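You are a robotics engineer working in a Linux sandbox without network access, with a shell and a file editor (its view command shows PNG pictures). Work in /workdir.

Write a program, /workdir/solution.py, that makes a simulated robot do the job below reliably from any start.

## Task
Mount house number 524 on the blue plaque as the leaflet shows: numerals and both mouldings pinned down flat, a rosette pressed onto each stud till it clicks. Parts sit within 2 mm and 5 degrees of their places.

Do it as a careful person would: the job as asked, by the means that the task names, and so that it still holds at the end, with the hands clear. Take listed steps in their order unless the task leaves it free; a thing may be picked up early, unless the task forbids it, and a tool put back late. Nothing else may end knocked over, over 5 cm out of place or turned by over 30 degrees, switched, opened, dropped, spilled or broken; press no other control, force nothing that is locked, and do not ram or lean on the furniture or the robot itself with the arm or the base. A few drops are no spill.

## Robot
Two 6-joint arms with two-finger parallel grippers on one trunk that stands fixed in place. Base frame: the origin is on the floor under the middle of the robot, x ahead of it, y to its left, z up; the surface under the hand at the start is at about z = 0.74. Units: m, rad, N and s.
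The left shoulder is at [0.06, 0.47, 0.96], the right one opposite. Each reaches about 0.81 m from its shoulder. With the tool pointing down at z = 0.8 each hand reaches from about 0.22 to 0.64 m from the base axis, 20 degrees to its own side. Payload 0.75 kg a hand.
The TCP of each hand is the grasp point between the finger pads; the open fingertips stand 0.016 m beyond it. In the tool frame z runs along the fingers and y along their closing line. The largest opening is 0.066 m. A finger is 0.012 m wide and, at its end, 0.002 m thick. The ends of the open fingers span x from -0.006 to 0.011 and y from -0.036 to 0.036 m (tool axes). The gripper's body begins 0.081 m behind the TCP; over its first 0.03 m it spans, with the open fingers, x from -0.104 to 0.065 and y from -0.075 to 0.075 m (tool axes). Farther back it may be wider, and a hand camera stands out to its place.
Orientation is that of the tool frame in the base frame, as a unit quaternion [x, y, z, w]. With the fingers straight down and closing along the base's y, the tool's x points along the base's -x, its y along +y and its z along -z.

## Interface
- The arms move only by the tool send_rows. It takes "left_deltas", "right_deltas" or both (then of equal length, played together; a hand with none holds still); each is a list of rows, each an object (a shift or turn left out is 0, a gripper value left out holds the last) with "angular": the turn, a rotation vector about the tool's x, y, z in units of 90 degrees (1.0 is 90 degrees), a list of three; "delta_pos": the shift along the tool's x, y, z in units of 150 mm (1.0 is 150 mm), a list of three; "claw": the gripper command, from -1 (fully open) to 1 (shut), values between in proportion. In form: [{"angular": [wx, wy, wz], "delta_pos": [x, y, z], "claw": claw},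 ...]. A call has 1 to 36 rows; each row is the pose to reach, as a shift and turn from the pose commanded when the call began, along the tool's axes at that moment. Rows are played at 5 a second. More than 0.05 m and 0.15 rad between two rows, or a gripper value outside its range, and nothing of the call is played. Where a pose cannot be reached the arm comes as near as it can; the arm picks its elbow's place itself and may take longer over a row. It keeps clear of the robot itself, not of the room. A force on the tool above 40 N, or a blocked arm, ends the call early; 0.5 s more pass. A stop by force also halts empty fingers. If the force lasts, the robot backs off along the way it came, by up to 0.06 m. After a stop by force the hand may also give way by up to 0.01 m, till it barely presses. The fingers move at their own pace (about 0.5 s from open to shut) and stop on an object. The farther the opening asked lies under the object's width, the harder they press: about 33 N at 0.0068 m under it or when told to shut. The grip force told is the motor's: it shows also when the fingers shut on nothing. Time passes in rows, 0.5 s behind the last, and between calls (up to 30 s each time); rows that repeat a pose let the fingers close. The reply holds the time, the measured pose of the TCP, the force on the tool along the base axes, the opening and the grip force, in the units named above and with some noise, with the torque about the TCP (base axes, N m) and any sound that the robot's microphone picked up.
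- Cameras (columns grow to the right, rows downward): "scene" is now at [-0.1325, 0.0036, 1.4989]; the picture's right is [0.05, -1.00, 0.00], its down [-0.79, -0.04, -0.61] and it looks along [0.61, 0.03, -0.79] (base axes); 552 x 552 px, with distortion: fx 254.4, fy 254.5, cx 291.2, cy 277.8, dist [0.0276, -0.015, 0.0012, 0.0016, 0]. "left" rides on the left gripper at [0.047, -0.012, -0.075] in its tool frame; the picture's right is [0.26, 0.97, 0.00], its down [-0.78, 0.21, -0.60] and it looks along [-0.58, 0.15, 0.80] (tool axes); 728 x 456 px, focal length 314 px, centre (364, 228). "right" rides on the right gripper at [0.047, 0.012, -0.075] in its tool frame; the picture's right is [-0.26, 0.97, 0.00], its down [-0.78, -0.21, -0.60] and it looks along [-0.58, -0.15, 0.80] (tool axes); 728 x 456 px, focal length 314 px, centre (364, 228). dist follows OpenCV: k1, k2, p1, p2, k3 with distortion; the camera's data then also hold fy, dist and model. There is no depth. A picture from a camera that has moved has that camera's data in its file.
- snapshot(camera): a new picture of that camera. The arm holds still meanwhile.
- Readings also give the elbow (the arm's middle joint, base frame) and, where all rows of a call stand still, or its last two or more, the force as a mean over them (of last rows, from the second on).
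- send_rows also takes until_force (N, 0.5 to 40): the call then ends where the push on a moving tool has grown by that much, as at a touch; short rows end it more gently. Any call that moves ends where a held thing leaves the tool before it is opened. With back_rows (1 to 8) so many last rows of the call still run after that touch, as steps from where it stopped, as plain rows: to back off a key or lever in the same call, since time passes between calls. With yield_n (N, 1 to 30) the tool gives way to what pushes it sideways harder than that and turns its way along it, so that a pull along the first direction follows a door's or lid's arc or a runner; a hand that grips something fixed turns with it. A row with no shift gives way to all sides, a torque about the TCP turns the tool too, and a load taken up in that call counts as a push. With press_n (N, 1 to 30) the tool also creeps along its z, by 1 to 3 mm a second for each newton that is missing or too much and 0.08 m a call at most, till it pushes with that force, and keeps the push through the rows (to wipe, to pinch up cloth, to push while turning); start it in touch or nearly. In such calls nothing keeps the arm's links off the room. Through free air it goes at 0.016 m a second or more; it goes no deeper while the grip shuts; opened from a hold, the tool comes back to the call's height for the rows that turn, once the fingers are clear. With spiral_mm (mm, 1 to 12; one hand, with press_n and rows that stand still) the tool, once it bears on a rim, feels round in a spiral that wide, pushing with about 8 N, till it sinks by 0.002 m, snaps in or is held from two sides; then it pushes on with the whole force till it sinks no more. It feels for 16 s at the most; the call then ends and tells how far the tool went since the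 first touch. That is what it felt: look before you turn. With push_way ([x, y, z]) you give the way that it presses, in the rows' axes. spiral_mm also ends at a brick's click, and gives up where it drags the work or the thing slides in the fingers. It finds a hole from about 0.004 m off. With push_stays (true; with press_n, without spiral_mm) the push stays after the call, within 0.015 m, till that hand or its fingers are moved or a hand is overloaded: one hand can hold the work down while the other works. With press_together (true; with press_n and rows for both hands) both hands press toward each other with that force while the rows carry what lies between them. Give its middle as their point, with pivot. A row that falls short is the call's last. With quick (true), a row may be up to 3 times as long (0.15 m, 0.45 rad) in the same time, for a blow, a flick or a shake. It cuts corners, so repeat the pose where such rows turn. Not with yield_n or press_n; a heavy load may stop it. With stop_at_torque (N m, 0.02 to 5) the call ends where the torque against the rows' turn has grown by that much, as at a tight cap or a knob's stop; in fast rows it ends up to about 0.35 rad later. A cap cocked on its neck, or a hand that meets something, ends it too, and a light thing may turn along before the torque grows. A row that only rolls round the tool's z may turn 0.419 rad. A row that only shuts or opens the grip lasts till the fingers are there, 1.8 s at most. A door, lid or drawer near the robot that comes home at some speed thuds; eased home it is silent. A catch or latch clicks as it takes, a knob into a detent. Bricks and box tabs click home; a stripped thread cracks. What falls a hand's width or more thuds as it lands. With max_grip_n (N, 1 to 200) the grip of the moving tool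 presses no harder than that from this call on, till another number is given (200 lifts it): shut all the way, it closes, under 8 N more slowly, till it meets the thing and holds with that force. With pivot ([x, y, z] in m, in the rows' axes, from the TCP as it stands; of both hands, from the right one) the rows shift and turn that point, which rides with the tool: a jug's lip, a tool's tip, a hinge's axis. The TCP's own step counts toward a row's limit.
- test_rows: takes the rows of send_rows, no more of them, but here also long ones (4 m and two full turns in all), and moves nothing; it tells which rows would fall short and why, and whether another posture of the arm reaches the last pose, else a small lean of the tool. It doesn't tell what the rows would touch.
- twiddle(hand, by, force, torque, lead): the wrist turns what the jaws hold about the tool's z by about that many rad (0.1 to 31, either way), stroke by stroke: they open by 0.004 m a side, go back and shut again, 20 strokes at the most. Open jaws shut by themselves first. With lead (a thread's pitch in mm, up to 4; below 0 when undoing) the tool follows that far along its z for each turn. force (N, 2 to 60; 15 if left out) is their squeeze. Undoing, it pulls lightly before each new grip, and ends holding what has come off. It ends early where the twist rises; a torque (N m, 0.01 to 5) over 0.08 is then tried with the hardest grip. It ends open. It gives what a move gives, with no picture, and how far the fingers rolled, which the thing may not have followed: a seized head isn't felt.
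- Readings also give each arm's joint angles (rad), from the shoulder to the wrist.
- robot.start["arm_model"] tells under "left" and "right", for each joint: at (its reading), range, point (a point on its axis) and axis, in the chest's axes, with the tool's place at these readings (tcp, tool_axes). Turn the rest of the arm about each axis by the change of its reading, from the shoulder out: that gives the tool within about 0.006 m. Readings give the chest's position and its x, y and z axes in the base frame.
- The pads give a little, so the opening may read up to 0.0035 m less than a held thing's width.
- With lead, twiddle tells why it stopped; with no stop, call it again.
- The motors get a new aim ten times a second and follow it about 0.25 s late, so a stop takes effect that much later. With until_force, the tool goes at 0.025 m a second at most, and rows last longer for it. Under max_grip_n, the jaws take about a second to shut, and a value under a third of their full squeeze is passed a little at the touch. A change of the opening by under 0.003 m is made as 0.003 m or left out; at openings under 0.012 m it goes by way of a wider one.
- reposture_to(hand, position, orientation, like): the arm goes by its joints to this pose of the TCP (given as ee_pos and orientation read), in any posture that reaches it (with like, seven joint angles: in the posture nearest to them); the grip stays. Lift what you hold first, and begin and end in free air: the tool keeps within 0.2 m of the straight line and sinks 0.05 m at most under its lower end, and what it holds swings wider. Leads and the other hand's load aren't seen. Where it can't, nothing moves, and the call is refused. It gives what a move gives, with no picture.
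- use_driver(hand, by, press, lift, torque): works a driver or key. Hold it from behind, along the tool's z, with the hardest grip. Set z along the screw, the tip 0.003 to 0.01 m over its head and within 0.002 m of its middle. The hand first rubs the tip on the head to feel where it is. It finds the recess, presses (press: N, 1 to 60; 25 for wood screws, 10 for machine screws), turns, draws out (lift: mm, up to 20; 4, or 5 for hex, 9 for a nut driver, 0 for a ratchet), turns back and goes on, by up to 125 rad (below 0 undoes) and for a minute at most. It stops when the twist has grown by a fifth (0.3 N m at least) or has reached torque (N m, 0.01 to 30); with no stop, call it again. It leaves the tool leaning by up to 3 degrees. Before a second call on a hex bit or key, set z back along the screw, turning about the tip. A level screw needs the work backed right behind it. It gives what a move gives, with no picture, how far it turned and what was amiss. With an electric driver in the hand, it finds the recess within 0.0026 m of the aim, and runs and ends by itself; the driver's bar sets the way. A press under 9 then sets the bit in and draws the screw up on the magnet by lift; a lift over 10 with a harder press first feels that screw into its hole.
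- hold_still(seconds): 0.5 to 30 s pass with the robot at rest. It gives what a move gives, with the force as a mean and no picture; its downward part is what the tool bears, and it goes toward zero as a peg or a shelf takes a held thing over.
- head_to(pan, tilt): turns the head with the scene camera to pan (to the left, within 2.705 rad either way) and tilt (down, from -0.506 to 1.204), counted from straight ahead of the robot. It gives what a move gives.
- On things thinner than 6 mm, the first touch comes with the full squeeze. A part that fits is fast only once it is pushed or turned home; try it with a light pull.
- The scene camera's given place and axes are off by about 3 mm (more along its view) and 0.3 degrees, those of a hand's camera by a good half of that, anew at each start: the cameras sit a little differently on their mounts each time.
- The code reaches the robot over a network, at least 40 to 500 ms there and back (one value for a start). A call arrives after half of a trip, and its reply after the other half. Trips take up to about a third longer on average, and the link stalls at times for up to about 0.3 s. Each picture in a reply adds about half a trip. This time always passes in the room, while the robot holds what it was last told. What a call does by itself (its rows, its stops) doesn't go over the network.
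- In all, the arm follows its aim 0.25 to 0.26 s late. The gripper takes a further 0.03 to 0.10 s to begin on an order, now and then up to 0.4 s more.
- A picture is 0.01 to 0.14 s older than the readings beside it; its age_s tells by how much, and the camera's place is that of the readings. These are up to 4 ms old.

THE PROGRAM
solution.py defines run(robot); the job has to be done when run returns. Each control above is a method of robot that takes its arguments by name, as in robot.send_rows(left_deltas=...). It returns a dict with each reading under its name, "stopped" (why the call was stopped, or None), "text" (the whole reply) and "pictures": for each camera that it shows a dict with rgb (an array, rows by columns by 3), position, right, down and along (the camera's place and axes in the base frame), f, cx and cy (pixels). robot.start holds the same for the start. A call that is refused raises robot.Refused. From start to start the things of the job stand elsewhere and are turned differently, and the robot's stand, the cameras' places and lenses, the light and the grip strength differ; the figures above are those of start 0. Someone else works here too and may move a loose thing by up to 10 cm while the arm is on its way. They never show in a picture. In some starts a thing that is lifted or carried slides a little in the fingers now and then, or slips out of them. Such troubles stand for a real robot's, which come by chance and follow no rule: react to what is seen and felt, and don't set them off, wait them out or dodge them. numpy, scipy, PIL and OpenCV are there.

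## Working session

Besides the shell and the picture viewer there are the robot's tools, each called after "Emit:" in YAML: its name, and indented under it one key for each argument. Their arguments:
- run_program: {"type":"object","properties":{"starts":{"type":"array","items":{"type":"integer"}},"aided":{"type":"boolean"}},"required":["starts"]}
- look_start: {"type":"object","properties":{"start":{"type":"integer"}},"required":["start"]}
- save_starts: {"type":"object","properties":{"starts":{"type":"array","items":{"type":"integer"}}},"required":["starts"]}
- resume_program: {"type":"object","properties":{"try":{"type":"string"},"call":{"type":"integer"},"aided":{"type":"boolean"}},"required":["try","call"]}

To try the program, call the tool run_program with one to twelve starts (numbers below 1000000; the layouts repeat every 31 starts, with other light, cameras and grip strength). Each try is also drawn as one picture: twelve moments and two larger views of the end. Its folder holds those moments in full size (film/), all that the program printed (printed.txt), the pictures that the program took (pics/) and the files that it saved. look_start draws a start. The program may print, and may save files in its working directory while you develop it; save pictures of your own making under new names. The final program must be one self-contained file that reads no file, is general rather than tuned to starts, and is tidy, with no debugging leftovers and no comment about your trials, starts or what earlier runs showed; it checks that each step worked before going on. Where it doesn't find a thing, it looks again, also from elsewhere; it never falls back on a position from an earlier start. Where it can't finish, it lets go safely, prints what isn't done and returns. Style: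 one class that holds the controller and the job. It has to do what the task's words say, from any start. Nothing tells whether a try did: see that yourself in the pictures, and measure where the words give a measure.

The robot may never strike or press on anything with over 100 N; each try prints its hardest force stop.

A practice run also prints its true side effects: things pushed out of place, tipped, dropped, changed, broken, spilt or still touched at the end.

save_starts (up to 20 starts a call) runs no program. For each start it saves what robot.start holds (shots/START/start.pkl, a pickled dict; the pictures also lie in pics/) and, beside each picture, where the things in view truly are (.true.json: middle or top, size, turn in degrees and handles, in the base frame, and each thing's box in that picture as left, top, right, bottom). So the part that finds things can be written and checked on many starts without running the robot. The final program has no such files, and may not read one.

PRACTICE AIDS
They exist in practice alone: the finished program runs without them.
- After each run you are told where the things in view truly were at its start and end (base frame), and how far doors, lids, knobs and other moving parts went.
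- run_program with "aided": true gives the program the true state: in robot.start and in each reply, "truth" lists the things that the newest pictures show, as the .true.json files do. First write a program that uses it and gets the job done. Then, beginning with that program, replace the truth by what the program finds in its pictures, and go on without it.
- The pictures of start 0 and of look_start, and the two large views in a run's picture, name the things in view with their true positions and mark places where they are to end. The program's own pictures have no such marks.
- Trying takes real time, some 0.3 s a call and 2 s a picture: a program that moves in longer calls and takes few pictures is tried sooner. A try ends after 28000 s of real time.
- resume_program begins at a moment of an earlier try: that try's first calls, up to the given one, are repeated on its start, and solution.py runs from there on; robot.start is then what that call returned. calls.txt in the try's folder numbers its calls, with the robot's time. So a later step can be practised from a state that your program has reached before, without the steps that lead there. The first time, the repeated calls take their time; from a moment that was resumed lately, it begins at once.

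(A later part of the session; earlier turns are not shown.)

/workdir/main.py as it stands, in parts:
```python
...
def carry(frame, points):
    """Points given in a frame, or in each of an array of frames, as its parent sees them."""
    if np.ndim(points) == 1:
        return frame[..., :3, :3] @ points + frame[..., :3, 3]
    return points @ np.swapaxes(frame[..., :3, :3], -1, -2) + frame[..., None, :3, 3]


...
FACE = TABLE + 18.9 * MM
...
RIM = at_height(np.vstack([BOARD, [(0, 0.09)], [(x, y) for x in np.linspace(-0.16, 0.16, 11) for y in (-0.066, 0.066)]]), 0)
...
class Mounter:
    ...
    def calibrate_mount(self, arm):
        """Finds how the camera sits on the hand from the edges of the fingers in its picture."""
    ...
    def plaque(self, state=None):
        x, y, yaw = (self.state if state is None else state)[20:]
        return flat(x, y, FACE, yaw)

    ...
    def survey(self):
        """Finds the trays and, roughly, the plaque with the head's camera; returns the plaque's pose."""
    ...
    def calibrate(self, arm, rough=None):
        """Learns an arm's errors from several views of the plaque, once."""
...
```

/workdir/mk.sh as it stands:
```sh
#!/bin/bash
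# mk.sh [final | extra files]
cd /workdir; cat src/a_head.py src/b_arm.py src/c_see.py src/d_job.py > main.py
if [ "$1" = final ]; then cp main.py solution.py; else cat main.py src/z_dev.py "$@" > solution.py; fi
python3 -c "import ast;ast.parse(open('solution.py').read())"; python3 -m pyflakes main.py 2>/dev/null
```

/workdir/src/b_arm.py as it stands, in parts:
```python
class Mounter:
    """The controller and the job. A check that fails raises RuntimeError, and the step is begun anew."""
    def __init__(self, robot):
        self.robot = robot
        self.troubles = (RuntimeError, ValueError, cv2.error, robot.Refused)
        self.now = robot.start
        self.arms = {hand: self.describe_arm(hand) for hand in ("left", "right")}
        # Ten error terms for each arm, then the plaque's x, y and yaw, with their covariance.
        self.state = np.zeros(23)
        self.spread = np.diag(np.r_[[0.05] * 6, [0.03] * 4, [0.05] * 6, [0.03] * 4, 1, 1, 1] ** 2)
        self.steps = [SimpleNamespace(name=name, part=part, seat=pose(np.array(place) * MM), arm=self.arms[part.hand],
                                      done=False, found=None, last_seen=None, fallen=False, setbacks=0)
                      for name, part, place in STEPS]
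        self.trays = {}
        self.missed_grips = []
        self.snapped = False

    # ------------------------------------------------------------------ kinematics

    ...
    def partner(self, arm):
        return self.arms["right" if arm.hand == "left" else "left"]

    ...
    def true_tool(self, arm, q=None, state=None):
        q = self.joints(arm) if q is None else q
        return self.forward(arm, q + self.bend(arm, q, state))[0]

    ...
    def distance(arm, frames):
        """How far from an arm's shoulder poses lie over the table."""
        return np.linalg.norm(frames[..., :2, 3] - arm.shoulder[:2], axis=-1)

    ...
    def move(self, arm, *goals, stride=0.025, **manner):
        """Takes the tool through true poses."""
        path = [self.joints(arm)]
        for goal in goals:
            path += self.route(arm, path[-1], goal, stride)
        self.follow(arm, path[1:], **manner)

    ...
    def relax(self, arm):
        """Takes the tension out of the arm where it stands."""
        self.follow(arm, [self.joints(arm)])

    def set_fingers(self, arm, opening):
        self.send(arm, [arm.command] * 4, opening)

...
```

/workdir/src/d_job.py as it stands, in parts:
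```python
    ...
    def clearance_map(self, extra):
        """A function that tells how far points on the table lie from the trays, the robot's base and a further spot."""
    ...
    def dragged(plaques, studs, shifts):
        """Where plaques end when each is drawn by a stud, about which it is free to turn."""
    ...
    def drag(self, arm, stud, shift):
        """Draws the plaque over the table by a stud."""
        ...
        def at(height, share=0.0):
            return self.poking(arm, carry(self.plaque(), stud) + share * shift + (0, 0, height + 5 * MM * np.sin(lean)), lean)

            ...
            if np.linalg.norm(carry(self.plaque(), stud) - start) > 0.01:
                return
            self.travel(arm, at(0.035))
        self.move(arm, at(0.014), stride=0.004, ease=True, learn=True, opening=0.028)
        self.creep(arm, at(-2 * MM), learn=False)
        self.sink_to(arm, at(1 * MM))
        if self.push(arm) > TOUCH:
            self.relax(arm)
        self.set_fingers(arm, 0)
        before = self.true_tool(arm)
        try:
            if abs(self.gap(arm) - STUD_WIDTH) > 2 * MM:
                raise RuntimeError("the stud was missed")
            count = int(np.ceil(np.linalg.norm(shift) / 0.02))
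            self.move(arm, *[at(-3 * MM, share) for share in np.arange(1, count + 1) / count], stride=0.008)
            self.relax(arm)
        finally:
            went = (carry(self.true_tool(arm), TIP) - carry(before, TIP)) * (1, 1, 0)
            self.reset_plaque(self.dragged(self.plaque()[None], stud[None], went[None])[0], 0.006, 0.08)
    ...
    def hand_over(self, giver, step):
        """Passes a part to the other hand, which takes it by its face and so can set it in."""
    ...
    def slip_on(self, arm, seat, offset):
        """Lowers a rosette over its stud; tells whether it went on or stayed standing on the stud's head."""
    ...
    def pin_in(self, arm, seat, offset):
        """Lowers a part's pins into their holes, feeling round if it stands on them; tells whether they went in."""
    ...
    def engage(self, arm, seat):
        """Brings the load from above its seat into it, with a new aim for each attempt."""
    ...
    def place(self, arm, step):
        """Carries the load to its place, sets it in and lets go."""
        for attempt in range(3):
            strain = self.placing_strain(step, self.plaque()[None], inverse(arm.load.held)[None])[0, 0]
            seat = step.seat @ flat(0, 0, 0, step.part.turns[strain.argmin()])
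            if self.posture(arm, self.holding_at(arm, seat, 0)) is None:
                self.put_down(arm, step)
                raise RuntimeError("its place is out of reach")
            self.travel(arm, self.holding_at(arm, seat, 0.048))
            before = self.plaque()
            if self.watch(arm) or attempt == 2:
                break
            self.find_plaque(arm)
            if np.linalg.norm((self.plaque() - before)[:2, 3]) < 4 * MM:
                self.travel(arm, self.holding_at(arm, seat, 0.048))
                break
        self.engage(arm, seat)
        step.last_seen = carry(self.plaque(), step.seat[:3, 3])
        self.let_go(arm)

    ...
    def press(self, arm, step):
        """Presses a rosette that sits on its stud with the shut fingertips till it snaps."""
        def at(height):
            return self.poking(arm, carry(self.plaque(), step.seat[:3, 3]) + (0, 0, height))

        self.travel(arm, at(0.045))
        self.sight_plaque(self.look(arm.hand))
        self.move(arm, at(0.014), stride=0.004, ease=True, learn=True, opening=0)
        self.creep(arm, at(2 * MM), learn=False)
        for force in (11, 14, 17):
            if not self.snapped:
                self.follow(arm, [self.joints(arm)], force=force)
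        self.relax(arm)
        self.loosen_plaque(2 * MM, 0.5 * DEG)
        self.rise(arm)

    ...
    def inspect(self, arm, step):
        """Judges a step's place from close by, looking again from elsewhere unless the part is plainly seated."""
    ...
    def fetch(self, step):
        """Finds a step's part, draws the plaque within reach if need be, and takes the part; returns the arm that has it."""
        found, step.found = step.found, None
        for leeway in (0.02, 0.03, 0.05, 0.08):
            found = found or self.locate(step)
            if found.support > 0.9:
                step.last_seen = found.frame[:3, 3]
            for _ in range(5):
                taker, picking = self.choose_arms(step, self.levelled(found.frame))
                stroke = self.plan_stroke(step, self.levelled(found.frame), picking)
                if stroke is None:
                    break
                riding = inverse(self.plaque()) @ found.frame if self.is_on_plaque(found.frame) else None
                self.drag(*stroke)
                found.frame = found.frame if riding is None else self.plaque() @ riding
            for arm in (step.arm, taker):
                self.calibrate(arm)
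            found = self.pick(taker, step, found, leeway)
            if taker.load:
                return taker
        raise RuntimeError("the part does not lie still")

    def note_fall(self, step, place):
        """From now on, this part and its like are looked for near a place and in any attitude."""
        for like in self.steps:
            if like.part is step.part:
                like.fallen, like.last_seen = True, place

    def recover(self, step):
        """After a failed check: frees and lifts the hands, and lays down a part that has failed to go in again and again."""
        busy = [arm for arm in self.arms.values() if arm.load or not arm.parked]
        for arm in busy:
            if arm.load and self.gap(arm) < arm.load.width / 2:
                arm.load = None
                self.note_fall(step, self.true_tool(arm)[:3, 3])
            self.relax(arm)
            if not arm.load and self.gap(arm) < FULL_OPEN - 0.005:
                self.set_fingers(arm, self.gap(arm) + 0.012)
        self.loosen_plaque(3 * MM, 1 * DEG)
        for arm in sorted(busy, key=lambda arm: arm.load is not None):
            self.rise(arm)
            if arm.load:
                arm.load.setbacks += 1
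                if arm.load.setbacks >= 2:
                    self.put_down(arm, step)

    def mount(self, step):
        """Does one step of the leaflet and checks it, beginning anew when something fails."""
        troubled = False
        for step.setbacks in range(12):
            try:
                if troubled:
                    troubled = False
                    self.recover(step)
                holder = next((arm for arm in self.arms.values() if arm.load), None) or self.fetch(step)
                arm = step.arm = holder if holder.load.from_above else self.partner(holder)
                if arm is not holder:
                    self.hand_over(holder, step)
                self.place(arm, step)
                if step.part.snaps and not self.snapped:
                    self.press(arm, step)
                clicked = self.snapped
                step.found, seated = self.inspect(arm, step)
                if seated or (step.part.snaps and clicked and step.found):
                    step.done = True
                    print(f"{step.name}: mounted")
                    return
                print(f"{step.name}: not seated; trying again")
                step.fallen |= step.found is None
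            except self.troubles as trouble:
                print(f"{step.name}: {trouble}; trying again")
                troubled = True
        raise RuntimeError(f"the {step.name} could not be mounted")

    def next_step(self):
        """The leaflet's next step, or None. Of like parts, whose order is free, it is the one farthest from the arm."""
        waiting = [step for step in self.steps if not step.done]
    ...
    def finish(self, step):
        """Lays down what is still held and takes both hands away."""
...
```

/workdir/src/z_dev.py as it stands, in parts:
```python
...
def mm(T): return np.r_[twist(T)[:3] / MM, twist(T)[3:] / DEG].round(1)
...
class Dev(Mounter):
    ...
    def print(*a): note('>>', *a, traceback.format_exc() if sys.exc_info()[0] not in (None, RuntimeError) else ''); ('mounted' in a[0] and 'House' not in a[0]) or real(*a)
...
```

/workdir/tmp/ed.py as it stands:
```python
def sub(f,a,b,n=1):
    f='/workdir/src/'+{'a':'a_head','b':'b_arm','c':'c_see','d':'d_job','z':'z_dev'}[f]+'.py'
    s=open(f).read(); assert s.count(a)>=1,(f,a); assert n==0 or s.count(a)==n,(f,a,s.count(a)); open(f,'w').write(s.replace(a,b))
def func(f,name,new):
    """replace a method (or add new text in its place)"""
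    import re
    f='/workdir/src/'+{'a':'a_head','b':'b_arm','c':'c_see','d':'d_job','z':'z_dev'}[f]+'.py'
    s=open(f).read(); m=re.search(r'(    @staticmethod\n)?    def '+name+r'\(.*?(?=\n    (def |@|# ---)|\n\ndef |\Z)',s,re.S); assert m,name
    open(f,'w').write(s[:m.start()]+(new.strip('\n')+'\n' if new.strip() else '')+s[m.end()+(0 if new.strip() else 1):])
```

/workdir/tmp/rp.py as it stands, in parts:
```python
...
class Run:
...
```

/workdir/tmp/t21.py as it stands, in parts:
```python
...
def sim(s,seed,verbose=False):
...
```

```bash
cd /workdir/tmp; cat > t22.py <<'EOF'
from t21 import *
import t21
orig=Mounter.plan_stroke
def ps(m,step,lying,picking):
    c=orig(m,step,lying,picking)
    cl=m.clearance_map(np.zeros((3,2)))
    if c: print('   now room',cl(carry(m.plaque(),RIM)[None]).min().round(3),'plan',[cl(carry(m.dragged(m.plaque()[None],c[1][None],k*c[2][None]),RIM)).min().round(3) for k in (.25,.5,.75,1)],mm(m.dragged(m.plaque()[None],c[1][None],c[2][None])[0])[[0,1,5]])
    return c
Mounter.plan_stroke=ps
for a in ((2,3),(3,2),(17,4)): print(a); sim(*a,verbose=True)
EOF
python3 t22.py
```

```text
(2, 3)
numeral 5 left 0.13 [377.32  93.44]
numeral 2 left 0.18 [433.95  52.29]
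   now room 0.045 plan [0.043, 0.041, 0.04, 0.039] [418.89 122.76 -42.93]
numeral 4 drag left [-0.14   0.046] [0.   0.08] [396.07 109.23 -52.6 ]
numeral 4 left 0.21 [438.59  53.62]
   now room 0.032 plan [0.028, 0.024, 0.021, 0.018] [338.02  57.41 -70.79]
upper moulding drag right [ 0.14  -0.046] [-0.1  -0.06] [342.41  53.72 -63.79]
   now room 0.005 plan [0.01, 0.004, -0.01, 0.008] [319.14 -23.92 -81.42]
upper moulding drag right [0.14  0.046] [-0.06 -0.1 ] [325.28 -35.94 -70.37]
upper moulding right 0.2 [373.32 -18.81]
lower moulding right 0.03 [277.24 -53.07]
   now room -0.034 plan [-0.033, -0.031, -0.035, -0.034] [ 340.76 -105.43  -77.65]
upper left rosette drag right [0.14  0.046] [-0.   -0.08] [365.99 -94.28 -85.16]
upper left rosette right 0.81 [400.01  49.1 ]
lower left rosette right 0.16 [308.33  41.34]
upper right rosette right 0.0 [ 423.64 -229.9 ]
lower right rosette right 1.06 [ 331.97 -237.66]
(3, 2)
numeral 5 left 0.02 [509. 156.]
numeral 2 left 0.89 [509.  86.]
   now room 0.014 plan [0.014, 0.019, 0.03, 0.044] [ 391.38   55.72 -113.69]
numeral 4 drag right [ 0.14  -0.046] [-0.17  0.  ] [ 381.32   60.04 -109.98]
numeral 4 left 0.03 [357.4   -5.75]
   now room 0.046 plan [0.05, 0.039, 0.031, 0.026] [336.18 -82.98 -94.34]
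upper moulding drag left [-0.14  -0.046] [-0.09 -0.15] [363.78 -81.75 -86.54]
upper moulding right 0.19 [414.69 -78.67]
lower moulding right 0.02 [312.88 -84.83]
upper left rosette right 1.43 [401.25  60.77]
lower left rosette right 0.17 [309.42  55.22]
upper right rosette right 0.0 [ 418.15 -218.72]
lower right rosette right 0.98 [ 326.31 -224.27]
(17, 4)
   now room 0.032 plan [0.058, 0.049, 0.03, 0.007] [399.43  79.6  -35.67]
numeral 5 drag left [-0.14   0.046] [-0.06  0.22] [413.36  82.   -30.4 ]
numeral 5 left 0.15 [352.98 117.41]
numeral 2 left 0.14 [413.36  82.  ]
   now room -0.006 plan [-0.001, 0.002, 0.005, -0.004] [386.61  81.09 -36.3 ]
numeral 4 drag right [ 0.14  -0.046] [-0.04 -0.01] [397.8   63.55 -28.56]
   now room 0.005 plan [0.007, 0.009, 0.004, -0.005] [404.25  86.08 -35.01]
numeral 4 drag left [-0.14  -0.046] [0.01 0.04] [397.21  98.97 -29.52]
numeral 4 left 0.52 [458.12  64.47]
   now room -0.015 plan [0.011, 0.019, 0.028, 0.013] [394.94 -90.93 -55.29]
upper moulding drag right [ 0.14  -0.046] [-0.06 -0.22] [403.75 -91.15 -57.7 ]
upper moulding right 0.18 [446.86 -63.9 ]
lower moulding right 0.06 [ 360.64 -118.4 ]
upper left rosette right 0.82 [367.83  51.77]
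upper right rosette right 0.0 [ 517.43 -184.92]
lower left rosette right 0.0 [290.06   2.61]
lower right rosette right 0.0 [ 439.66 -234.07]
```

```bash
cd /workdir; cat > expN.py <<'EOF'
class Ex(Dev):
    def plan_stroke(m, *a):
        return None
    def work(m):
        for arm in m.arms.values(): m.calibrate_mount(arm)
        m.cur = 8; right = m.arms['right']
        m.calibrate(right, m.survey())
        step = min(m.steps[5:], key=lambda s: m.distance(right, m.plaque() @ s.seat)); stud = step.seat[:3, 3] * (1, 1, 0)
        m.drag(right, stud, np.r_[0.3, -0.12, FACE] - carry(m.plaque(), stud))
        m.drag(right, stud, np.r_[0.222, -0.17, FACE] - carry(m.plaque(), stud))
        print('stud at', carry(m.plaque(), stud).round(3))
        m.mount(step)
        print('done', step.done, carry(m.plaque(), stud).round(3))
        m.finish(step)
EOF
./mk.sh expN.py
```

```text
(no output)
```

Emit:
run_program:
  starts: [0,5,3]

```text
start 0: the program ran to its end; ended at 1168 s after 665 calls; force stops 0; side effects: hn rosette0 is still touched; picture: runs/042_start0/film.png
truly, at the start (base frame, m): blue house plaque middle [0.549, 0.036, 0.752], turned 90.0 degrees; numeral five middle [0.551, 0.316, 0.755], turned -99.0 degrees; numeral two middle [0.448, 0.369, 0.755], turned -99.0 degrees; numeral four middle [0.575, 0.47, 0.755], turned -99.0 degrees; gold moulding middle [0.567, -0.276, 0.755], turned 9.0 degrees; gold moulding middle [0.575, -0.331, 0.755], turned 9.0 degrees; gold rosette middle [0.5, -0.418, 0.75], turned 99.0 degrees; gold rosette middle [0.558, -0.409, 0.75], turned 99.0 degrees; gold rosette middle [0.615, -0.4, 0.75], turned 99.0 degrees; gold rosette middle [0.673, -0.392, 0.75], turned 99.0 degrees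; trim tray middle [0.578, -0.345, 0.747], turned -81.0 degrees; orange t-shirt middle [0.497, -0.59, 0.775], its own corners (two of the hem, then the upper outer ends) [[0.416, -0.585, 0.742], [0.492, -0.567, 0.741], [0.513, -0.688, 0.741], [0.436, -0.517, 0.743]], the middle of its top edge [0.589, -0.643, 0.742], 17% lying open; numeral tray middle [0.509, 0.402, 0.747], turned -99.0 degrees
truly, at the end (base frame, m): blue house plaque middle [0.433, -0.177, 0.759], turned 102.0 degrees; numeral five middle [0.551, 0.316, 0.755], turned -99.0 degrees; numeral two middle [0.448, 0.369, 0.755], turned -99.0 degrees; numeral four middle [0.575, 0.47, 0.755], turned -99.0 degrees; gold moulding middle [0.657, -0.295, 0.755], turned 8.0 degrees; gold moulding middle [0.663, -0.35, 0.755], turned 8.0 degrees; gold rosette middle [0.39, -0.395, 0.816], turned -8.0 degrees; gold rosette middle [0.564, -0.406, 0.75], turned 95.0 degrees; gold rosette middle [0.428, -0.321, 0.77], turned -57.0 degrees; numeral three middle [0.461, 0.452, 0.755], turned -99.0 degrees; orange t-shirt middle [0.497, -0.59, 0.775], its own corners (two of the hem, then the upper outer ends) [[0.416, -0.585, 0.742], [0.492, -0.567, 0.741], [0.513, -0.688, 0.741], [0.436, -0.517, 0.743]], the middle of its top edge [0.589, -0.643, 0.742], 17% lying open; numeral tray middle [0.509, 0.402, 0.747], turned -99.0 degrees; trim tray middle [0.666, -0.365, 0.747], turned -82.0 degrees; numeral seven middle [0.563, 0.393, 0.755], turned -99.0 degrees
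stud at [ 0.227 -0.171  0.759]
upper left rosette: a row was out of reach; trying again
upper left rosette: a row was out of reach; trying again
upper left rosette: the part did not find its place; trying again
upper left rosette: the plaque could not be measured; trying again
upper left rosette: the part did not find its place; trying again
upper left rosette: not seated; trying again
upper left rosette: the part did not find its place; trying again
upper left rosette: the part did not find its place; trying again
upper left rosette: stopped in row 8 (right hand): the held thing left the tool; the commanded pose is now the measured one; trying again
upper left rosette: the hands cannot meet round the part; trying again
upper left rosette: the hands cannot meet round the part; trying again
upper left rosette: the hands cannot meet round the part; trying again
Traceback (most recent call last):
  File "solution.py", line 1888, in run
    try: m.work()
         ~~~~~~^^
  File "solution.py", line 1902, in work
    m.mount(step)
    ~~~~~~~^^^^^^
  File "solution.py", line 1831, in mount
    m.cur = [x is step for x in m.steps].index(True); note('=====', step.name, 't', m.now['t']); return super().mount(step)
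                                                                                                        ~~~~~~~~~~~~~^^^^^^
  File "solution.py", line 1749, in mount
    raise RuntimeError(f"the {step.name} could not be mounted")
RuntimeError: the upper left rosette could not be mounted

start 5: the program ran to its end; ended at 709 s after 418 calls; force stops 2, the hardest at 49 N; side effects: hn rosette0 is still touched; picture: runs/042_start5/film.png
truly, at the start (base frame, m): blue house plaque middle [0.489, -0.048, 0.752], turned 176.0 degrees; numeral five middle [0.651, 0.271, 0.755], turned -80.0 degrees; numeral two middle [0.536, 0.288, 0.755], turned -80.0 degrees; gold moulding middle [0.577, -0.3, 0.755], turned 13.0 degrees; gold moulding middle [0.589, -0.354, 0.755], turned 13.0 degrees; gold rosette middle [0.521, -0.446, 0.75], turned 103.0 degrees; gold rosette middle [0.578, -0.433, 0.75], turned 103.0 degrees; gold rosette middle [0.634, -0.421, 0.75], turned 103.0 degrees; gold rosette middle [0.691, -0.408, 0.75], turned 103.0 degrees; trim tray middle [0.593, -0.369, 0.747], turned -77.0 degrees; orange t-shirt middle [0.547, -0.64, 0.775], its own corners (two of the hem, then the upper outer ends) [[0.466, -0.635, 0.742], [0.542, -0.617, 0.741], [0.563, -0.738, 0.741], [0.486, -0.567, 0.743]], the middle of its top edge [0.639, -0.693, 0.742], 17% lying open; numeral three middle [0.522, 0.37, 0.755], turned -80.0 degrees
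truly, at the end (base frame, m): blue house plaque middle [0.356, -0.121, 0.752], turned -175.0 degrees; numeral five middle [0.651, 0.271, 0.755], turned -80.0 degrees; numeral two middle [0.536, 0.288, 0.755], turned -80.0 degrees; numeral four middle [0.624, 0.425, 0.755], turned -80.0 degrees; gold moulding middle [0.577, -0.3, 0.755], turned 13.0 degrees; gold moulding middle [0.589, -0.354, 0.755], turned 13.0 degrees; gold rosette middle [0.539, -0.447, 0.813], turned 122.0 degrees; gold rosette middle [0.22, -0.168, 0.767], turned 3.0 degrees; trim tray middle [0.593, -0.368, 0.747], turned -77.0 degrees; orange t-shirt middle [0.547, -0.64, 0.775], its own corners (two of the hem, then the upper outer ends) [[0.466, -0.635, 0.742], [0.542, -0.617, 0.741], [0.563, -0.738, 0.741], [0.486, -0.567, 0.743]], the middle of its top edge [0.639, -0.693, 0.742], 17% lying open; numeral three middle [0.522, 0.37, 0.755], turned -80.0 degrees; numeral tray middle [0.583, 0.339, 0.747], turned -80.0 degrees; numeral seven middle [0.638, 0.348, 0.755], turned -80.0 degrees
stud at [ 0.229 -0.167  0.759]
upper right rosette: a row was out of reach; trying again
upper right rosette: a row was out of reach; trying again
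upper right rosette: the part cannot be made out in the fingers; trying again
upper right rosette: stopped in row 7 (right hand): the force on the tool passed its limit at 49 N (the readings are from after the stop); the commanded pose is now the measured one; trying again
upper right rosette: a row was out of reach; trying again
upper right rosette: stopped in row 10 (right hand): the force on the tool passed its limit at 40 N (the readings are from after the stop); the commanded pose is now the measured one; trying again
upper right rosette: the part did not find its place; trying again
upper right rosette: a row was out of reach; trying again
upper right rosette: the hands cannot meet round the part; trying again
upper right rosette: the hands cannot meet round the part; trying again
upper right rosette: the hands cannot meet round the part; trying again
upper right rosette: the hands cannot meet round the part; trying again
Traceback (most recent call last):
  File "solution.py", line 1888, in run
    try: m.work()
         ~~~~~~^^
  File "solution.py", line 1902, in work
    m.mount(step)
    ~~~~~~~^^^^^^
  File "solution.py", line 1831, in mount
    m.cur = [x is step for x in m.steps].index(True); note('=====', step.name, 't', m.now['t']); return super().mount(step)
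                                                                                                        ~~~~~~~~~~~~~^^^^^^
  File "solution.py", line 1749, in mount
    raise RuntimeError(f"the {step.name} could not be mounted")
RuntimeError: the upper right rosette could not be mounted

start 3: the program ran to its end; ended at 130 s after 70 calls; force stops 0; side effects: none; picture: runs/042_start3/film.png
truly, at the start (base frame, m): blue house plaque middle [0.521, 0.086, 0.752], turned -90.0 degrees; numeral five middle [0.622, 0.357, 0.755], turned -84.0 degrees; numeral two middle [0.508, 0.381, 0.755], turned -84.0 degrees; numeral four middle [0.605, 0.512, 0.755], turned -84.0 degrees; gold moulding middle [0.577, -0.225, 0.755], turned 5.0 degrees; gold moulding middle [0.582, -0.28, 0.755], turned 5.0 degrees; gold rosette middle [0.503, -0.363, 0.75], turned 95.0 degrees; gold rosette middle [0.56, -0.358, 0.75], turned 95.0 degrees; gold rosette middle [0.618, -0.352, 0.75], turned 95.0 degrees; gold rosette middle [0.676, -0.346, 0.75], turned 95.0 degrees; trim tray middle [0.584, -0.295, 0.747], turned -85.0 degrees
truly, at the end (base frame, m): blue house plaque middle [0.338, -0.047, 0.752], turned -111.0 degrees; numeral five middle [0.622, 0.357, 0.755], turned -84.0 degrees; numeral two middle [0.508, 0.381, 0.755], turned -84.0 degrees; numeral four middle [0.605, 0.512, 0.755], turned -84.0 degrees; gold moulding middle [0.577, -0.226, 0.755], turned 5.0 degrees; gold moulding middle [0.582, -0.281, 0.755], turned 5.0 degrees; gold rosette middle [0.502, -0.364, 0.75], turned 95.0 degrees; gold rosette middle [0.56, -0.358, 0.75], turned 95.0 degrees; gold rosette middle [0.618, -0.353, 0.75], turned 95.0 degrees; gold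 rosette middle [0.234, -0.158, 0.765], turned -73.0 degrees; orange t-shirt middle [0.497, -0.54, 0.775], its own corners (two of the hem, then the upper outer ends) [[0.416, -0.535, 0.742], [0.492, -0.517, 0.741], [0.513, -0.638, 0.741], [0.436, -0.467, 0.743]], the middle of its top edge [0.589, -0.593, 0.742], 17% lying open; numeral three middle [0.499, 0.465, 0.755], turned -84.0 degrees; numeral tray middle [0.559, 0.429, 0.747], turned -84.0 degrees; numeral seven middle [0.613, 0.435, 0.755], turned -84.0 degrees; trim tray middle [0.584, -0.296, 0.747], turned -85.0 degrees
stud at [ 0.23  -0.164  0.759]
done True [ 0.233 -0.163  0.759]
```

```bash
cd /workdir; cut -c1-170 runs/042_start0/notes.txt | sed -n 18,125p; cd tmp; python3 - <<'EOF'
from rp import *
for s in (0,5):
    r=Run(42,s)
    for i,e in enumerate(r.log):
        t=e[2].get('text','')
        if 'out of reach' in t: print(s,i,e[2]['right_ee_pos'],e[2]['right_orientation'],e[2]['right_finger_gap'],[l for l in t.split('\n') if 'out of reach' in l][0][55:])
EOF
```

```text
  38   plaque r rings 7 sup 0.77 n 196 d [ 3.9  6.1 -0.2 -0.  -0.1  3. ] at [331.4 -67.1  62.6]
  38 >> stud at [ 0.227 -0.171  0.759] 
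  38 ===== upper left rosette t 74.6
  40   spot sup 1.00 n 91 sides [33 33 33 23] [ 664.8 -405.4  754.9   -0.    -0.    21.8]
  40 grip right 69 placer right lean 24 tilt 0 strain 1.48 2.02
  43   refine pick sup 1.00 n 93 sides [24 33 33 34] [ 663.  -405.   756.4    0.    -0.1   21.9] d [-1.5  1.1  1.5  0.  -0.1  0.1]
  46   refine pick sup 0.93 n 84 sides [18 33 32 31] [ 663.  -405.1  756.4   -0.    -0.    21.8] d [-0.  -0.1 -0.  -0.   0.  -0.1]
  47     sink [-0.5  1.  -0.7] [-0.5  1.  -0.7]
  47   hold right err [ 0.8  0.9  0.4 -0.2 -0.  -0.1]
  48   gap 0.0187 F [-4.9, -0.3, 4.3]
  50   load sup 1.00 [15 17 11 11] [-1.7  0.1 -0.2 -0.   1.5  0. ] gap 0.0187
  53   load sup 1.00 [14 17 12 10] [-0.6  0.3 -0.4 -0.   1.   0. ] gap 0.0182
  53   plaque r rings 1 sup 0.92 n 78 d [ 0.2 -0.3  0.  -0.   0.   0.1] at [332.9 -68.4  62.4]
  55     creep aim [-0.  -0.  10.5] at [ 0.3  1.3  8.7  0.2 -0.2 -0.2] F 2.4
  56   load sup 0.84 [11 17 12  3] [-0.8  0.3 -0.1  0.   0.6 -0. ] gap 0.0182
  56   plaque r rings 2 sup 1.00 n 35 d [-0.2  0.4 -0.3 -0.1  0.1  0.1] at [332.2 -68.4  62.6]
  57     creep aim [ 0. -0.  4.] at [ 0.1  0.7  4.  -0.2  0.  -0.1] F 7.1
  58     creep aim [ 0.  -0.   1.5] at [-0.7  0.3  1.8 -0.1  0.  -0.2] F 9.0
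  59     bear 5 F [-0.3, -0.5, 5.7] at [ 0.5 -0.7  1.8]
  62 press
  64   plaque r rings 9 sup 0.82 n 296 d [-0.3  0.   0.5 -0.1  0.  -0.1] at [332.3 -68.4  62.5]
  65 >> upper left rosette: a row was out of reach; trying again 
  65 recover
  67 in step right False
  70   spot sup 1.00 n 90 sides [33 33 33 24] [ 548.8 -420.5  754.8   -0.     0.    21.8]
  70 grip right 61 placer right lean 8 tilt 0 strain 0.19 1.92
  73   refine pick sup 1.00 n 90 sides [33 33 24 24] [ 548.8 -420.2  755.3   -0.     0.    21.9] d [ 0.1  0.2  0.5 -0.   0.   0. ]
  76   refine pick sup 0.99 n 89 sides [33 32 24 24] [ 548.7 -420.3  755.8   -0.1    0.1   21.8] d [-0.1 -0.   0.5 -0.   0.  -0. ]
  77     sink [0.6 1.3 0.7] [0.6 1.3 0.7]
  77   hold right err [ 0.2  1.4 -0.7 -0.1  0.2 -0.2]
  78   gap 0.0191 F [-3.9, -0.8, 3.2]
  80   load sup 0.85 [ 9 12 18 18] [ 0.4  0.1 -0.7  0.   0.1  0. ] gap 0.0191
  84   load sup 0.84 [11 11 13 21] [ 0.4  0.2 -0.5 -0.   0.3  0. ] gap 0.0191
  84   plaque r rings 1 sup 0.60 n 45 d [-0.2 -1.  -0.1 -0.   0.  -0.2] at [332.7 -69.4  62.3]
  86     creep aim [-0.   0.  10.5] at [-0.8  0.6 13.4  0.2  0.1 -0.2] F 11.7
  87   load sup 0.87 [11 12 14 16] [ 2.5  0.3 -3.7 -0.  -7.   0. ] gap 0.0191
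  87   plaque r rings 1 sup 1.00 n 37 d [ 0.4  0.2 -0.1 -0.   0.   0. ] at [332.7 -68.9  62.3]
  88 !! ['heard: snap']
  88     creep aim [-0.  0.  4.] at [-5.3  2.1 15.1  0.1  1.4 -0.3] F 15.0
  90   load sup 0.73 [12 15  6 17] [  0.5   0.7  -3.7   0.  -22.    0. ] gap 0.0193
  90   plaque r rings 1 sup 0.74 n 45 d [ 0.5 -0.1  0.2 -0.  -0.   0.1] at [332.9 -68.6  62.4]
  92 >> upper left rosette: a row was out of reach; trying again 
  92 recover
  94 in step right False
  99   load sup 0.73 [12 15  4 17] [  0.8   0.8  -4.5   0.  -21.6   0. ] gap 0.0191
  99   plaque r rings 1 sup 0.97 n 73 d [-0.2  0.6  0.6 -0.  -0.1 -0. ] at [332.3 -68.5  62.4]
 101     creep aim [ 0.  -0.  10.5] at [ 0.7  1.1 14.4  0.1 -0.1 -0.1] F 18.1
 102   load sup 0.98 [13  8 26 17] [ -2.3   0.2  -1.9   0.  -31.4   0. ] gap 0.0191
 102   plaque r rings 1 sup 1.00 n 68 d [ 0.3 -0.4 -0.5  0.   0.  -0. ] at [332.6 -68.6  62.4]
 103     creep aim [0. 0. 4.] at [ 1.3 -1.1 10.1  0.  -0.3 -0.2] F 16.5
 104     creep aim [0.  0.  1.5] at [ 1.8 -1.2  8.7  0.2 -0.5 -0.2] F 22.7
 106   load sup 0.85 [13  7 21 13] [ -0.6   0.3  -4.3   0.  -30.7   0.1] gap 0.0191
 106   plaque r rings 1 sup 0.98 n 65 d [-0.5  0.8  0.4 -0.  -0.   0.1] at [331.5 -68.8  62.4]
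 108     creep aim [ 0.  -0.  10.5] at [-0.1  0.7 12.1 -0.1  0.  -0. ] F 12.2
 109   load sup 1.00 [13  9 26 16] [ -0.8   0.3  -4.1   0.  -31.7   0. ] gap 0.0191
 109   plaque r rings 1 sup 1.00 n 51 d [ 0.1  0.3 -0.1  0.  -0.   0. ] at [331.4 -68.6  62.5]
 110     creep aim [0. 0. 4.] at [-0.1  0.1 10.1  0.4 -0.4 -0. ] F 21.5
 111     creep aim [0.  0.  1.5] at [ 0.4 -0.2  7.4  0.2  0.1 -0.1] F 21.6
 112     bear 5 F [3.8, 3.4, 8.4] at [ 0.3 -0.2  7.5]
 114   load sup 1.00 [12  9 18 23] [  1.3   0.2  -8.2   0.  -40.3   0.1] gap 0.0191
 114   plaque r None
 116     creep aim [ 0.  -0.  10.5] at [-0.6  0.4 12.4  0.   0.2  0.4] F 10.4
 117   load sup 0.98 [11  9 18 23] [  1.6   0.2  -8.8   0.  -40.5   0. ] gap 0.0191
 117   plaque r None
 118     creep aim [0. 0. 4.] at [ 0.1 -0.2  9.2  0.2 -0.2  0. ] F 21.3
 119     creep aim [0.  0.  1.5] at [ 0.4 -0.5  8.7  0.3  0.  -0.2] F 27.6
 120     bear 5 F [0.0, -1.3, 9.4] at [ 0.4 -0.5  8.9]
 122   load sup 0.96 [11 11 19 21] [  4.    0.2 -10.9   0.  -40.1   0. ] gap 0.0191
 122   plaque r None
 124     creep aim [ 1.5 -0.  10.5] at [-0.6 -0.3 11.9 -0.   0.3  0.4] F 11.4
 125   load sup 0.89 [ 8 11 19 22] [  3.8   0.1 -10.4   0.  -40.3   0.1] gap 0.0191
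 125   plaque r None
 126     creep aim [ 1.5 -0.   4. ] at [-0.4 -0.5 11.2  0.4  0.4  0.1] F 24.3
 128   load sup 0.96 [11 10 19 21] [  4.    0.2 -11.   -0.  -40.1   0. ] gap 0.0189
 128   plaque r None
 130     creep aim [-1.5 -0.  10.5] at [-1.3 -0.  12.2  0.   0.1  0.1] F 5.8
 131   load sup 0.94 [10 10 19 22] [  3.9   0.2 -10.8   0.  -40.    0.1] gap 0.0189
 131   plaque r None
 132     creep aim [-1.5  0.   4. ] at [-1.2 -0.1 11.4  0.5  0.1 -0.3] F 21.4
 133     creep aim [-1.5  0.   1.5] at [-1.1 -0.2 11.3  0.6  0.  -0.4] F 31.2
 134     bear 5 F [-0.8, -0.8, 7.0] at [-1.3 -0.2 11.6]
 136   load sup 0.98 [12 10 19 21] [  4.    0.2 -11.    0.  -40.1   0. ] gap 0.0189
 136   plaque r None
 138     creep aim [ 0.   1.5 10.5] at [-0.8  0.1 12.1 -0.2 -0.1  0.3] F 11.4
 139   load sup 0.96 [11 10 19 21] [  3.9   0.2 -10.9   0.  -40.1   0. ] gap 0.0191
 139   plaque r None
 140     creep aim [0.  1.5 4. ] at [-0.6 -0.1 11.6  0.2 -0.   0.1] F 26.7
 141     creep aim [0.  1.5 1.5] at [-0.5 -0.2 11.5  0.2 -0.1  0. ] F 29.5
 142     bear 5 F [-2.9, -2.5, 7.2] at [-0.8 -0.2 11.7]
 144   load sup 1.00 [13 10 19 22] [  4.    0.2 -11.    0.  -39.9   0. ] gap 0.0189
 144   plaque r None
 146     creep aim [-0.  -1.5 10.5] at [ 0.1 -0.6 12.2 -0.1 -0.1  0.3] F 8.9
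 147   load sup 0.98 [11 10 18 22] [  3.9   0.2 -11.    0.  -40.1   0. ] gap 0.0189
 147   plaque r None
 148     creep aim [-0.  -1.5  4. ] at [ 0.4 -0.9 11.8  0.6  0.2 -0.2] F 25.8
 149     creep aim [-0.  -1.5  1.5] at [ 0.6 -0.7 11.6  0.5 -0.  -0.4] F 30.8
 150     bear 5 F [1.4, 0.5, 7.3] at [ 0.4 -0.9 11.9]
 152   load sup 1.00 [13 10 19 22] [  3.8   0.1 -10.7   0.  -40.4   0. ] gap 0.0189
 152   plaque r None
 154     creep aim [ 3.  -0.  10.5] at [ 2.5 -0.5 12.  -0.  -0.   0. ] F 8.2
 155   load sup 0.80 [13 10 19 12] [  3.5   0.1 -10.2  -0.  -41.2   0. ] gap 0.0189
 155   plaque r None
 156     creep aim [ 3. -0.  4.] at [ 2.5 -0.9 10.8  0.3  0.  -0.4] F 19.6
 157     creep aim [ 3.  -0.   1.5] at [ 2.6 -1.  10.7  0.3  0.2 -0.3] F 28.3
 158     bear 5 F [-0.6, -1.7, 7.0] at [ 2.5 -0.9 10.8]
 160   load sup 1.00 [13 10 19 22] [  3.9   0.1 -10.9   0.  -40.4   0.1] gap 0.0189
 160   plaque r None
 162     creep aim [-3.  -0.  10.5] at [-2.4 -0.9 12.   0.1 -0.1 -0.4] F 6.0
0 65 [0.2248, -0.1563, 0.8211] [-0.5, 0.865, 0.026, 0.019] 0.0 an: row 6 (row 6: the arm would meet the robot's body; short by 0.005 m and 0.0 rad)
0 92 [0.2138, -0.1593, 0.7888] [0.993, 0.015, 0.114, -0.034] 0.0191 an: row 4 (row 4: the arm would meet the robot's body; short by 0.003 m and 0.0 rad)
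5 65 [0.2254, -0.1741, 0.8207] [-0.516, 0.856, -0.016, -0.017] 0.0 an: row 6 (row 6: the arm would meet the robot's body; short by 0.005 m and 0.0 rad)
5 137 [0.2252, -0.1748, 0.8193] [-0.517, 0.855, -0.015, -0.02] 0.0 an: row 6 (row 6: the arm would meet the robot's body; short by 0.005 m and 0.0 rad)
5 213 [0.2259, -0.1738, 0.8194] [-0.518, 0.855, -0.016, -0.016] 0.0 an: row 6 (row 6: the arm would meet the robot's body; short by 0.004 m and 0.0 rad)
5 371 [0.2258, -0.1742, 0.8212] [-0.515, 0.857, -0.016, -0.019] 0.0 an: row 6 (row 6: the arm would meet the robot's body; short by 0.006 m and 0.0 rad)
```

```bash
cd /workdir; for f in runs/03[3-8]_start*/notes.txt; do awk '/=====/{s=$3" "$4" "$5} /heard/{k=(s ~ /rosette/)?"rosette":(s ~ /moulding/)?"moulding":(s ~ /numeral/)?"numeral":"other"; $1=""; print k, $0}' $f; done | cut -c1-110 | sed 's/row [0-9]*/row/' | sort | uniq -c | sort -rn | head; cd tmp; python3 - <<'EOF'
from ed import *
sub('b','done=False, found=None, last_seen=None, fallen=False, setbacks=0)','delivered=False, done=False, found=None, last_seen=None, fallen=False, setbacks=0)')
sub('d','''            self.snapped = False
            if (self.slip_on if part.snaps else self.pin_in)(arm, seat, offset):
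''','''            if (self.slip_on(arm, seat, offset) or self.snapped) if part.snaps else self.pin_in(arm, seat, offset):
''')
sub('d','''        self.engage(arm, seat)
        step.last_seen = carry(self.plaque(), step.seat[:3, 3])
''','''        step.delivered, step.last_seen = True, carry(self.plaque(), step.seat[:3, 3])
        self.engage(arm, seat)
''')
sub('d','''        self.move(arm, at(0.014), stride=0.004, ease=True, learn=True, opening=0)
''','''        self.set_fingers(arm, 0)
        self.move(arm, at(0.014), stride=0.004, ease=True, learn=True)
''')
sub('d','''        found, step.found = step.found, None
''','''        found, step.found, step.delivered, self.snapped = step.found, None, False, False
''')
sub('d','''                self.note_fall(step, self.true_tool(arm)[:3, 3])
            self.relax(arm)
''','''                self.note_fall(step, self.true_tool(arm)[:3, 3])
            elif step.part.snaps and self.snapped:
                arm.load = None
            self.relax(arm)
''')
func('d','mount','''
    def mount(self, step):
        """Does one step of the leaflet and checks it. After trouble it begins anew, unless the part is at its place by then."""
        troubled = False
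        for step.setbacks in range(12):
            try:
                if troubled:
                    self.recover(step)
                holder = next((arm for arm in self.arms.values() if arm.load), None)
                if holder or not (troubled and step.delivered and self.inspect(step.arm, step)[0]):
                    holder = holder or self.fetch(step)
                    step.arm = holder if holder.load.from_above else self.partner(holder)
                    if step.arm is not holder:
                        self.hand_over(holder, step)
                    self.place(step.arm, step)
                if step.part.snaps and not self.snapped:
                    self.press(step.arm, step)
                step.found, seated = self.inspect(step.arm, step)
                if seated or (step.part.snaps and self.snapped and step.found):
                    step.done = True
                    print(f"{step.name}: mounted")
                    return
                print(f"{step.name}: not seated; trying again")
                step.fallen |= step.found is None
                troubled = False
            except self.troubles as trouble:
                print(f"{step.name}: {trouble}; trying again")
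                troubled = True
        raise RuntimeError(f"the {step.name} could not be mounted")
''')
EOF
cd ..; ./mk.sh expN.py; cut -c1-170 runs/042_start5/notes.txt | grep -n -B12 -A3 "force on the tool" | cut -c1-190 | head -70
```

```text
    116 rosette  !! ['heard: snap']
      2 rosette  !! ['heard: thud, thud']
      2 rosette  !! ['heard: thud']
      2 moulding  !! ['heard: thud']
      1 rosette  !! ['heard: pop']
125- 165     creep aim [-0.  -0.  10.5] at [ 1.   1.8 11.6  0.4 -0.1  0.1] F 17.3
126- 166   load None [-4.3 -0.1 -8.7  0.  -6.1 -0. ] gap 0.0189
127- 166   plaque r None
128- 167 !! ['heard: thud']
129- 167     creep aim [-0. -0.  4.] at [ 1.7  1.1  8.1  0.3 -0.1  0.5] F 24.5
130- 169 >> upper right rosette: the part cannot be made out in the fingers; trying again 
131- 169 recover
132- 174   load sup 0.59 [18  2 17  3] [ -7.9   0.3 -14.7   0.    1.6  -0. ] gap 0.0189
133- 174   plaque r rings 2 sup 0.85 n 82 d [-0.3  0.3  0.1 -0.   0.  -0.1] at [ 363.3 -107.2 -174.6]
134- 176     creep aim [ 0.   0.  10.5] at [-2.4 -0.6 15.8 -0.2 -0.1  0. ] F 29.2
135- 177   load sup 0.59 [18  0 16  3] [ -6.9   0.1 -14.3   0.    1.2  -0. ] gap 0.0189
136- 177   plaque r rings 1 sup 0.74 n 42 d [-0.1  0.4  0.1 -0.   0.   0. ] at [ 363.5 -107.6 -174.6]
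137: 178 !! ['stopped in row 7 (right hand): the force on the tool passed its limit at 49 N (the readings are from after the stop); the commanded pose is now the measured one
138: 178 >> upper right rosette: stopped in row 7 (right hand): the force on the tool passed its limit at 49 N (the readings are from after the stop); the commanded pose is n
139- 178 recover
140- 180 in step right False
141- 181 put down
--
192- 249     creep aim [-0.   0.  10.5] at [ 0.2  0.2 13.7  0.1 -0.2 -0.2] F 19.0
193- 250   load sup 0.58 [16  3 11  2] [-1.   0.3 -5.4  0.   6.9  0. ] gap 0.0189
194- 250   plaque r None
195- 251     creep aim [-0.  0.  4.] at [-0.5 -0.1 10.1 -0.2 -0.2 -0.3] F 26.3
196- 252     creep aim [-0.   0.   1.5] at [-0.6 -0.5  6.2  0.1 -0.3 -0. ] F 24.2
197- 253     bear 5 F [1.2, 0.7, 9.6] at [-0.7 -0.   6.1]
198- 254 !! ['heard: pop']
199- 255   load sup 0.48 [ 0 16  1 10] [ 1.7  0.8 -3.8  0.   6.2 -0. ] gap 0.0189
200- 255   plaque r rings 1 sup 0.82 n 66 d [-0.3  0.4 -0.1  0.   0.   0.1] at [ 363.3 -107.8 -174.6]
201- 257     creep aim [ 1.5 -0.  10.5] at [2.2 1.8 9.  0.3 0.  0.2] F 8.7
202- 258   load sup 0.65 [17  3 14  5] [ -3.7   0.5 -11.6   0.    8.2   0. ] gap 0.0189
203- 258   plaque r rings 0 sup 0.61 n 51 d [ 0.3 -0.2 -0.1  0.  -0.  -0. ] at [ 362.9 -107.6 -174.6]
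204: 259 !! ['heard: thud', 'stopped in row 10 (right hand): the force on the tool passed its limit at 40 N (the readings are from after the stop); the commanded pose is now 
205: 259 >> upper right rosette: stopped in row 10 (right hand): the force on the tool passed its limit at 40 N (the readings are from after the stop); the commanded pose is 
206- 259 recover
207- 261 in step right False
208- 265   load None [ -3.7   0.5 -11.6   0.    8.2   0. ] gap 0.0189
```

```bash
cd /workdir; f=$(grep -l "heard: pop" runs/03[3-8]_start*/notes.txt); echo $f; grep -B22 -A14 "heard: pop" $f | cut -c1-170
```

```text
runs/035_start10/notes.txt
 639   plaque r rings 0 sup 0.87 n 222 d [-0.  -0.3  0.5  0.  -0.1 -0.1] at [325.9 -65.2  88.2]
 641     creep aim [ 0.  -0.  10.5] at [-0.2  0.1  9.3  0.1  0.3 -0. ] F 2.8
 642   load sup 0.98 [18 18 12 10] [ 1.4  0.3 -0.6 -0.   0.3  0. ] gap 0.0189
 642   plaque r rings 0 sup 0.86 n 95 d [-0.1  0.1  0.3  0.  -0.   0. ] at [325.7 -65.4  88.2]
 643     creep aim [ 0. -0.  4.] at [-0.   0.3  2.6  0.1  0.3  0. ] F 3.6
 644     bear 5 F [1.2, 2.1, 3.4] at [-0.   0.4  2.1]
 647 press
 649   plaque r rings 0 sup 0.83 n 181 d [-0.3  0.3  0.4  0.1 -0.   0.1] at [325.4 -65.7  88.4]
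 651     creep err [-0.4  0.6 -0.7] F 5.5
 652     bear 11 F [-0.9, -0.3, 14.6] at [0.5 0.6 0.9]
 653 !! ['heard: snap']
 653     bear 14 F [2.7, 2.5, 15.2] at [ 0.1  0.5 -0.1]
 657   plaque r rings 0 sup 0.94 n 498 d [ 0.1  0.3 -0.2  0.1  0.1 -0. ] at [325.3 -65.7  88.3]
 657   refine judge sup 0.99 n 89 sides [33 31 32 32] [ 367.  -206.8  771.3   -0.     0.    88.3] d [-0.   0.3  0.4  0.   0.   0. ]
 657 >> lower left rosette: mounted 
 657 ===== upper left rosette t 1267.8
 659   spot sup 0.83 n 75 sides [ 0 11 44 25] [ 504.8 -370.1  749.5  -56.4   69.    14.5]
 659   TRUTH ('gold rosette', [0.503, -0.375, 0.754], 134.0, 90) mine tilt 89
 659 drag left [0.14  0.046] [0.085 0.147] expect [367.6  75.7  71.4]
 663   plaque l rings 0 sup 0.93 n 621 d [-0.  -0.1  0.1  0.  -0.  -0. ] at [325.6 -65.5  88.3]
 665     creep err [ 0.4 -1.1  1.9] F 7.5
 665     sink [ 0.4 -1.1 -1.1] [ 0.4 -1.1 -1.1]
 667 !! ['heard: pop']
 673   plaque l rings 0 sup 0.93 n 646 d [-0.4 -2.8 -0.2  0.1  0.1  1.5] at [368.1  63.6  73.6]
 673 grip right 223 placer left lean 98 tilt 89 strain 0.24 inf
 677   recognise sup 1.00 n 88 sides [24 21 33 32] [ 503.1 -369.4  754.1  -54.3   70.8   11.5] tilt 89 [(89, 1.0, 1.47), (91, 0.72, 0.66), (60, 0.26, 0.23), (91, 0.24, 0.
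 680   refine pick sup 0.99 n 88 sides [24 21 33 32] [ 503.  -369.7  754.1  -54.2   71.1   10.7] d [ 0.1 -0.2 -0.3  0.5  0.5 -0.3]
 681     sink [-1.1 -0.3 -0.6] [-1.1 -0.3 -0.6]
 681   hold right err [1.1 0.5 0.4 0.2 0.2 0.2]
 682   gap 0.0187 F [-3.8, -0.6, 2.9]
 684   load sup 1.00 [17 15 11 13] [-1.5  0.1 -1.  -0.  -0.1 -0. ] gap 0.0187
 684 handover right offer [340.   60.  960.  -35.   64.5  36.7] grip 61 q [ 0.96  0.51  1.26  0.45  0.91 -0.12] [ 0.57  0.52  1.59  1.28  1.35 -0.14]
 686     glide r err [-0.3  1.4 -0.5 -0.2  0.1 -0. ] F [-7.6, -10.6, -1.8]
 687   load sup 0.87 [17 11 11 10] [-1.8  0.1 -0.2  0.  -1.2 -0. ] gap 0.0187
 688     glide l err [ 0.9  2.1  1.7 -0.4 -0.  -0.3] F [-10.0, 4.1, -0.3]
 689   offered 0.83 75 d [-0.6  0.5  0.7 -0.2  0.3  0. ]
 689   offered 0.83 75 d [-0.7  0.6  0.9 -0.1  0.3  0. ]
```

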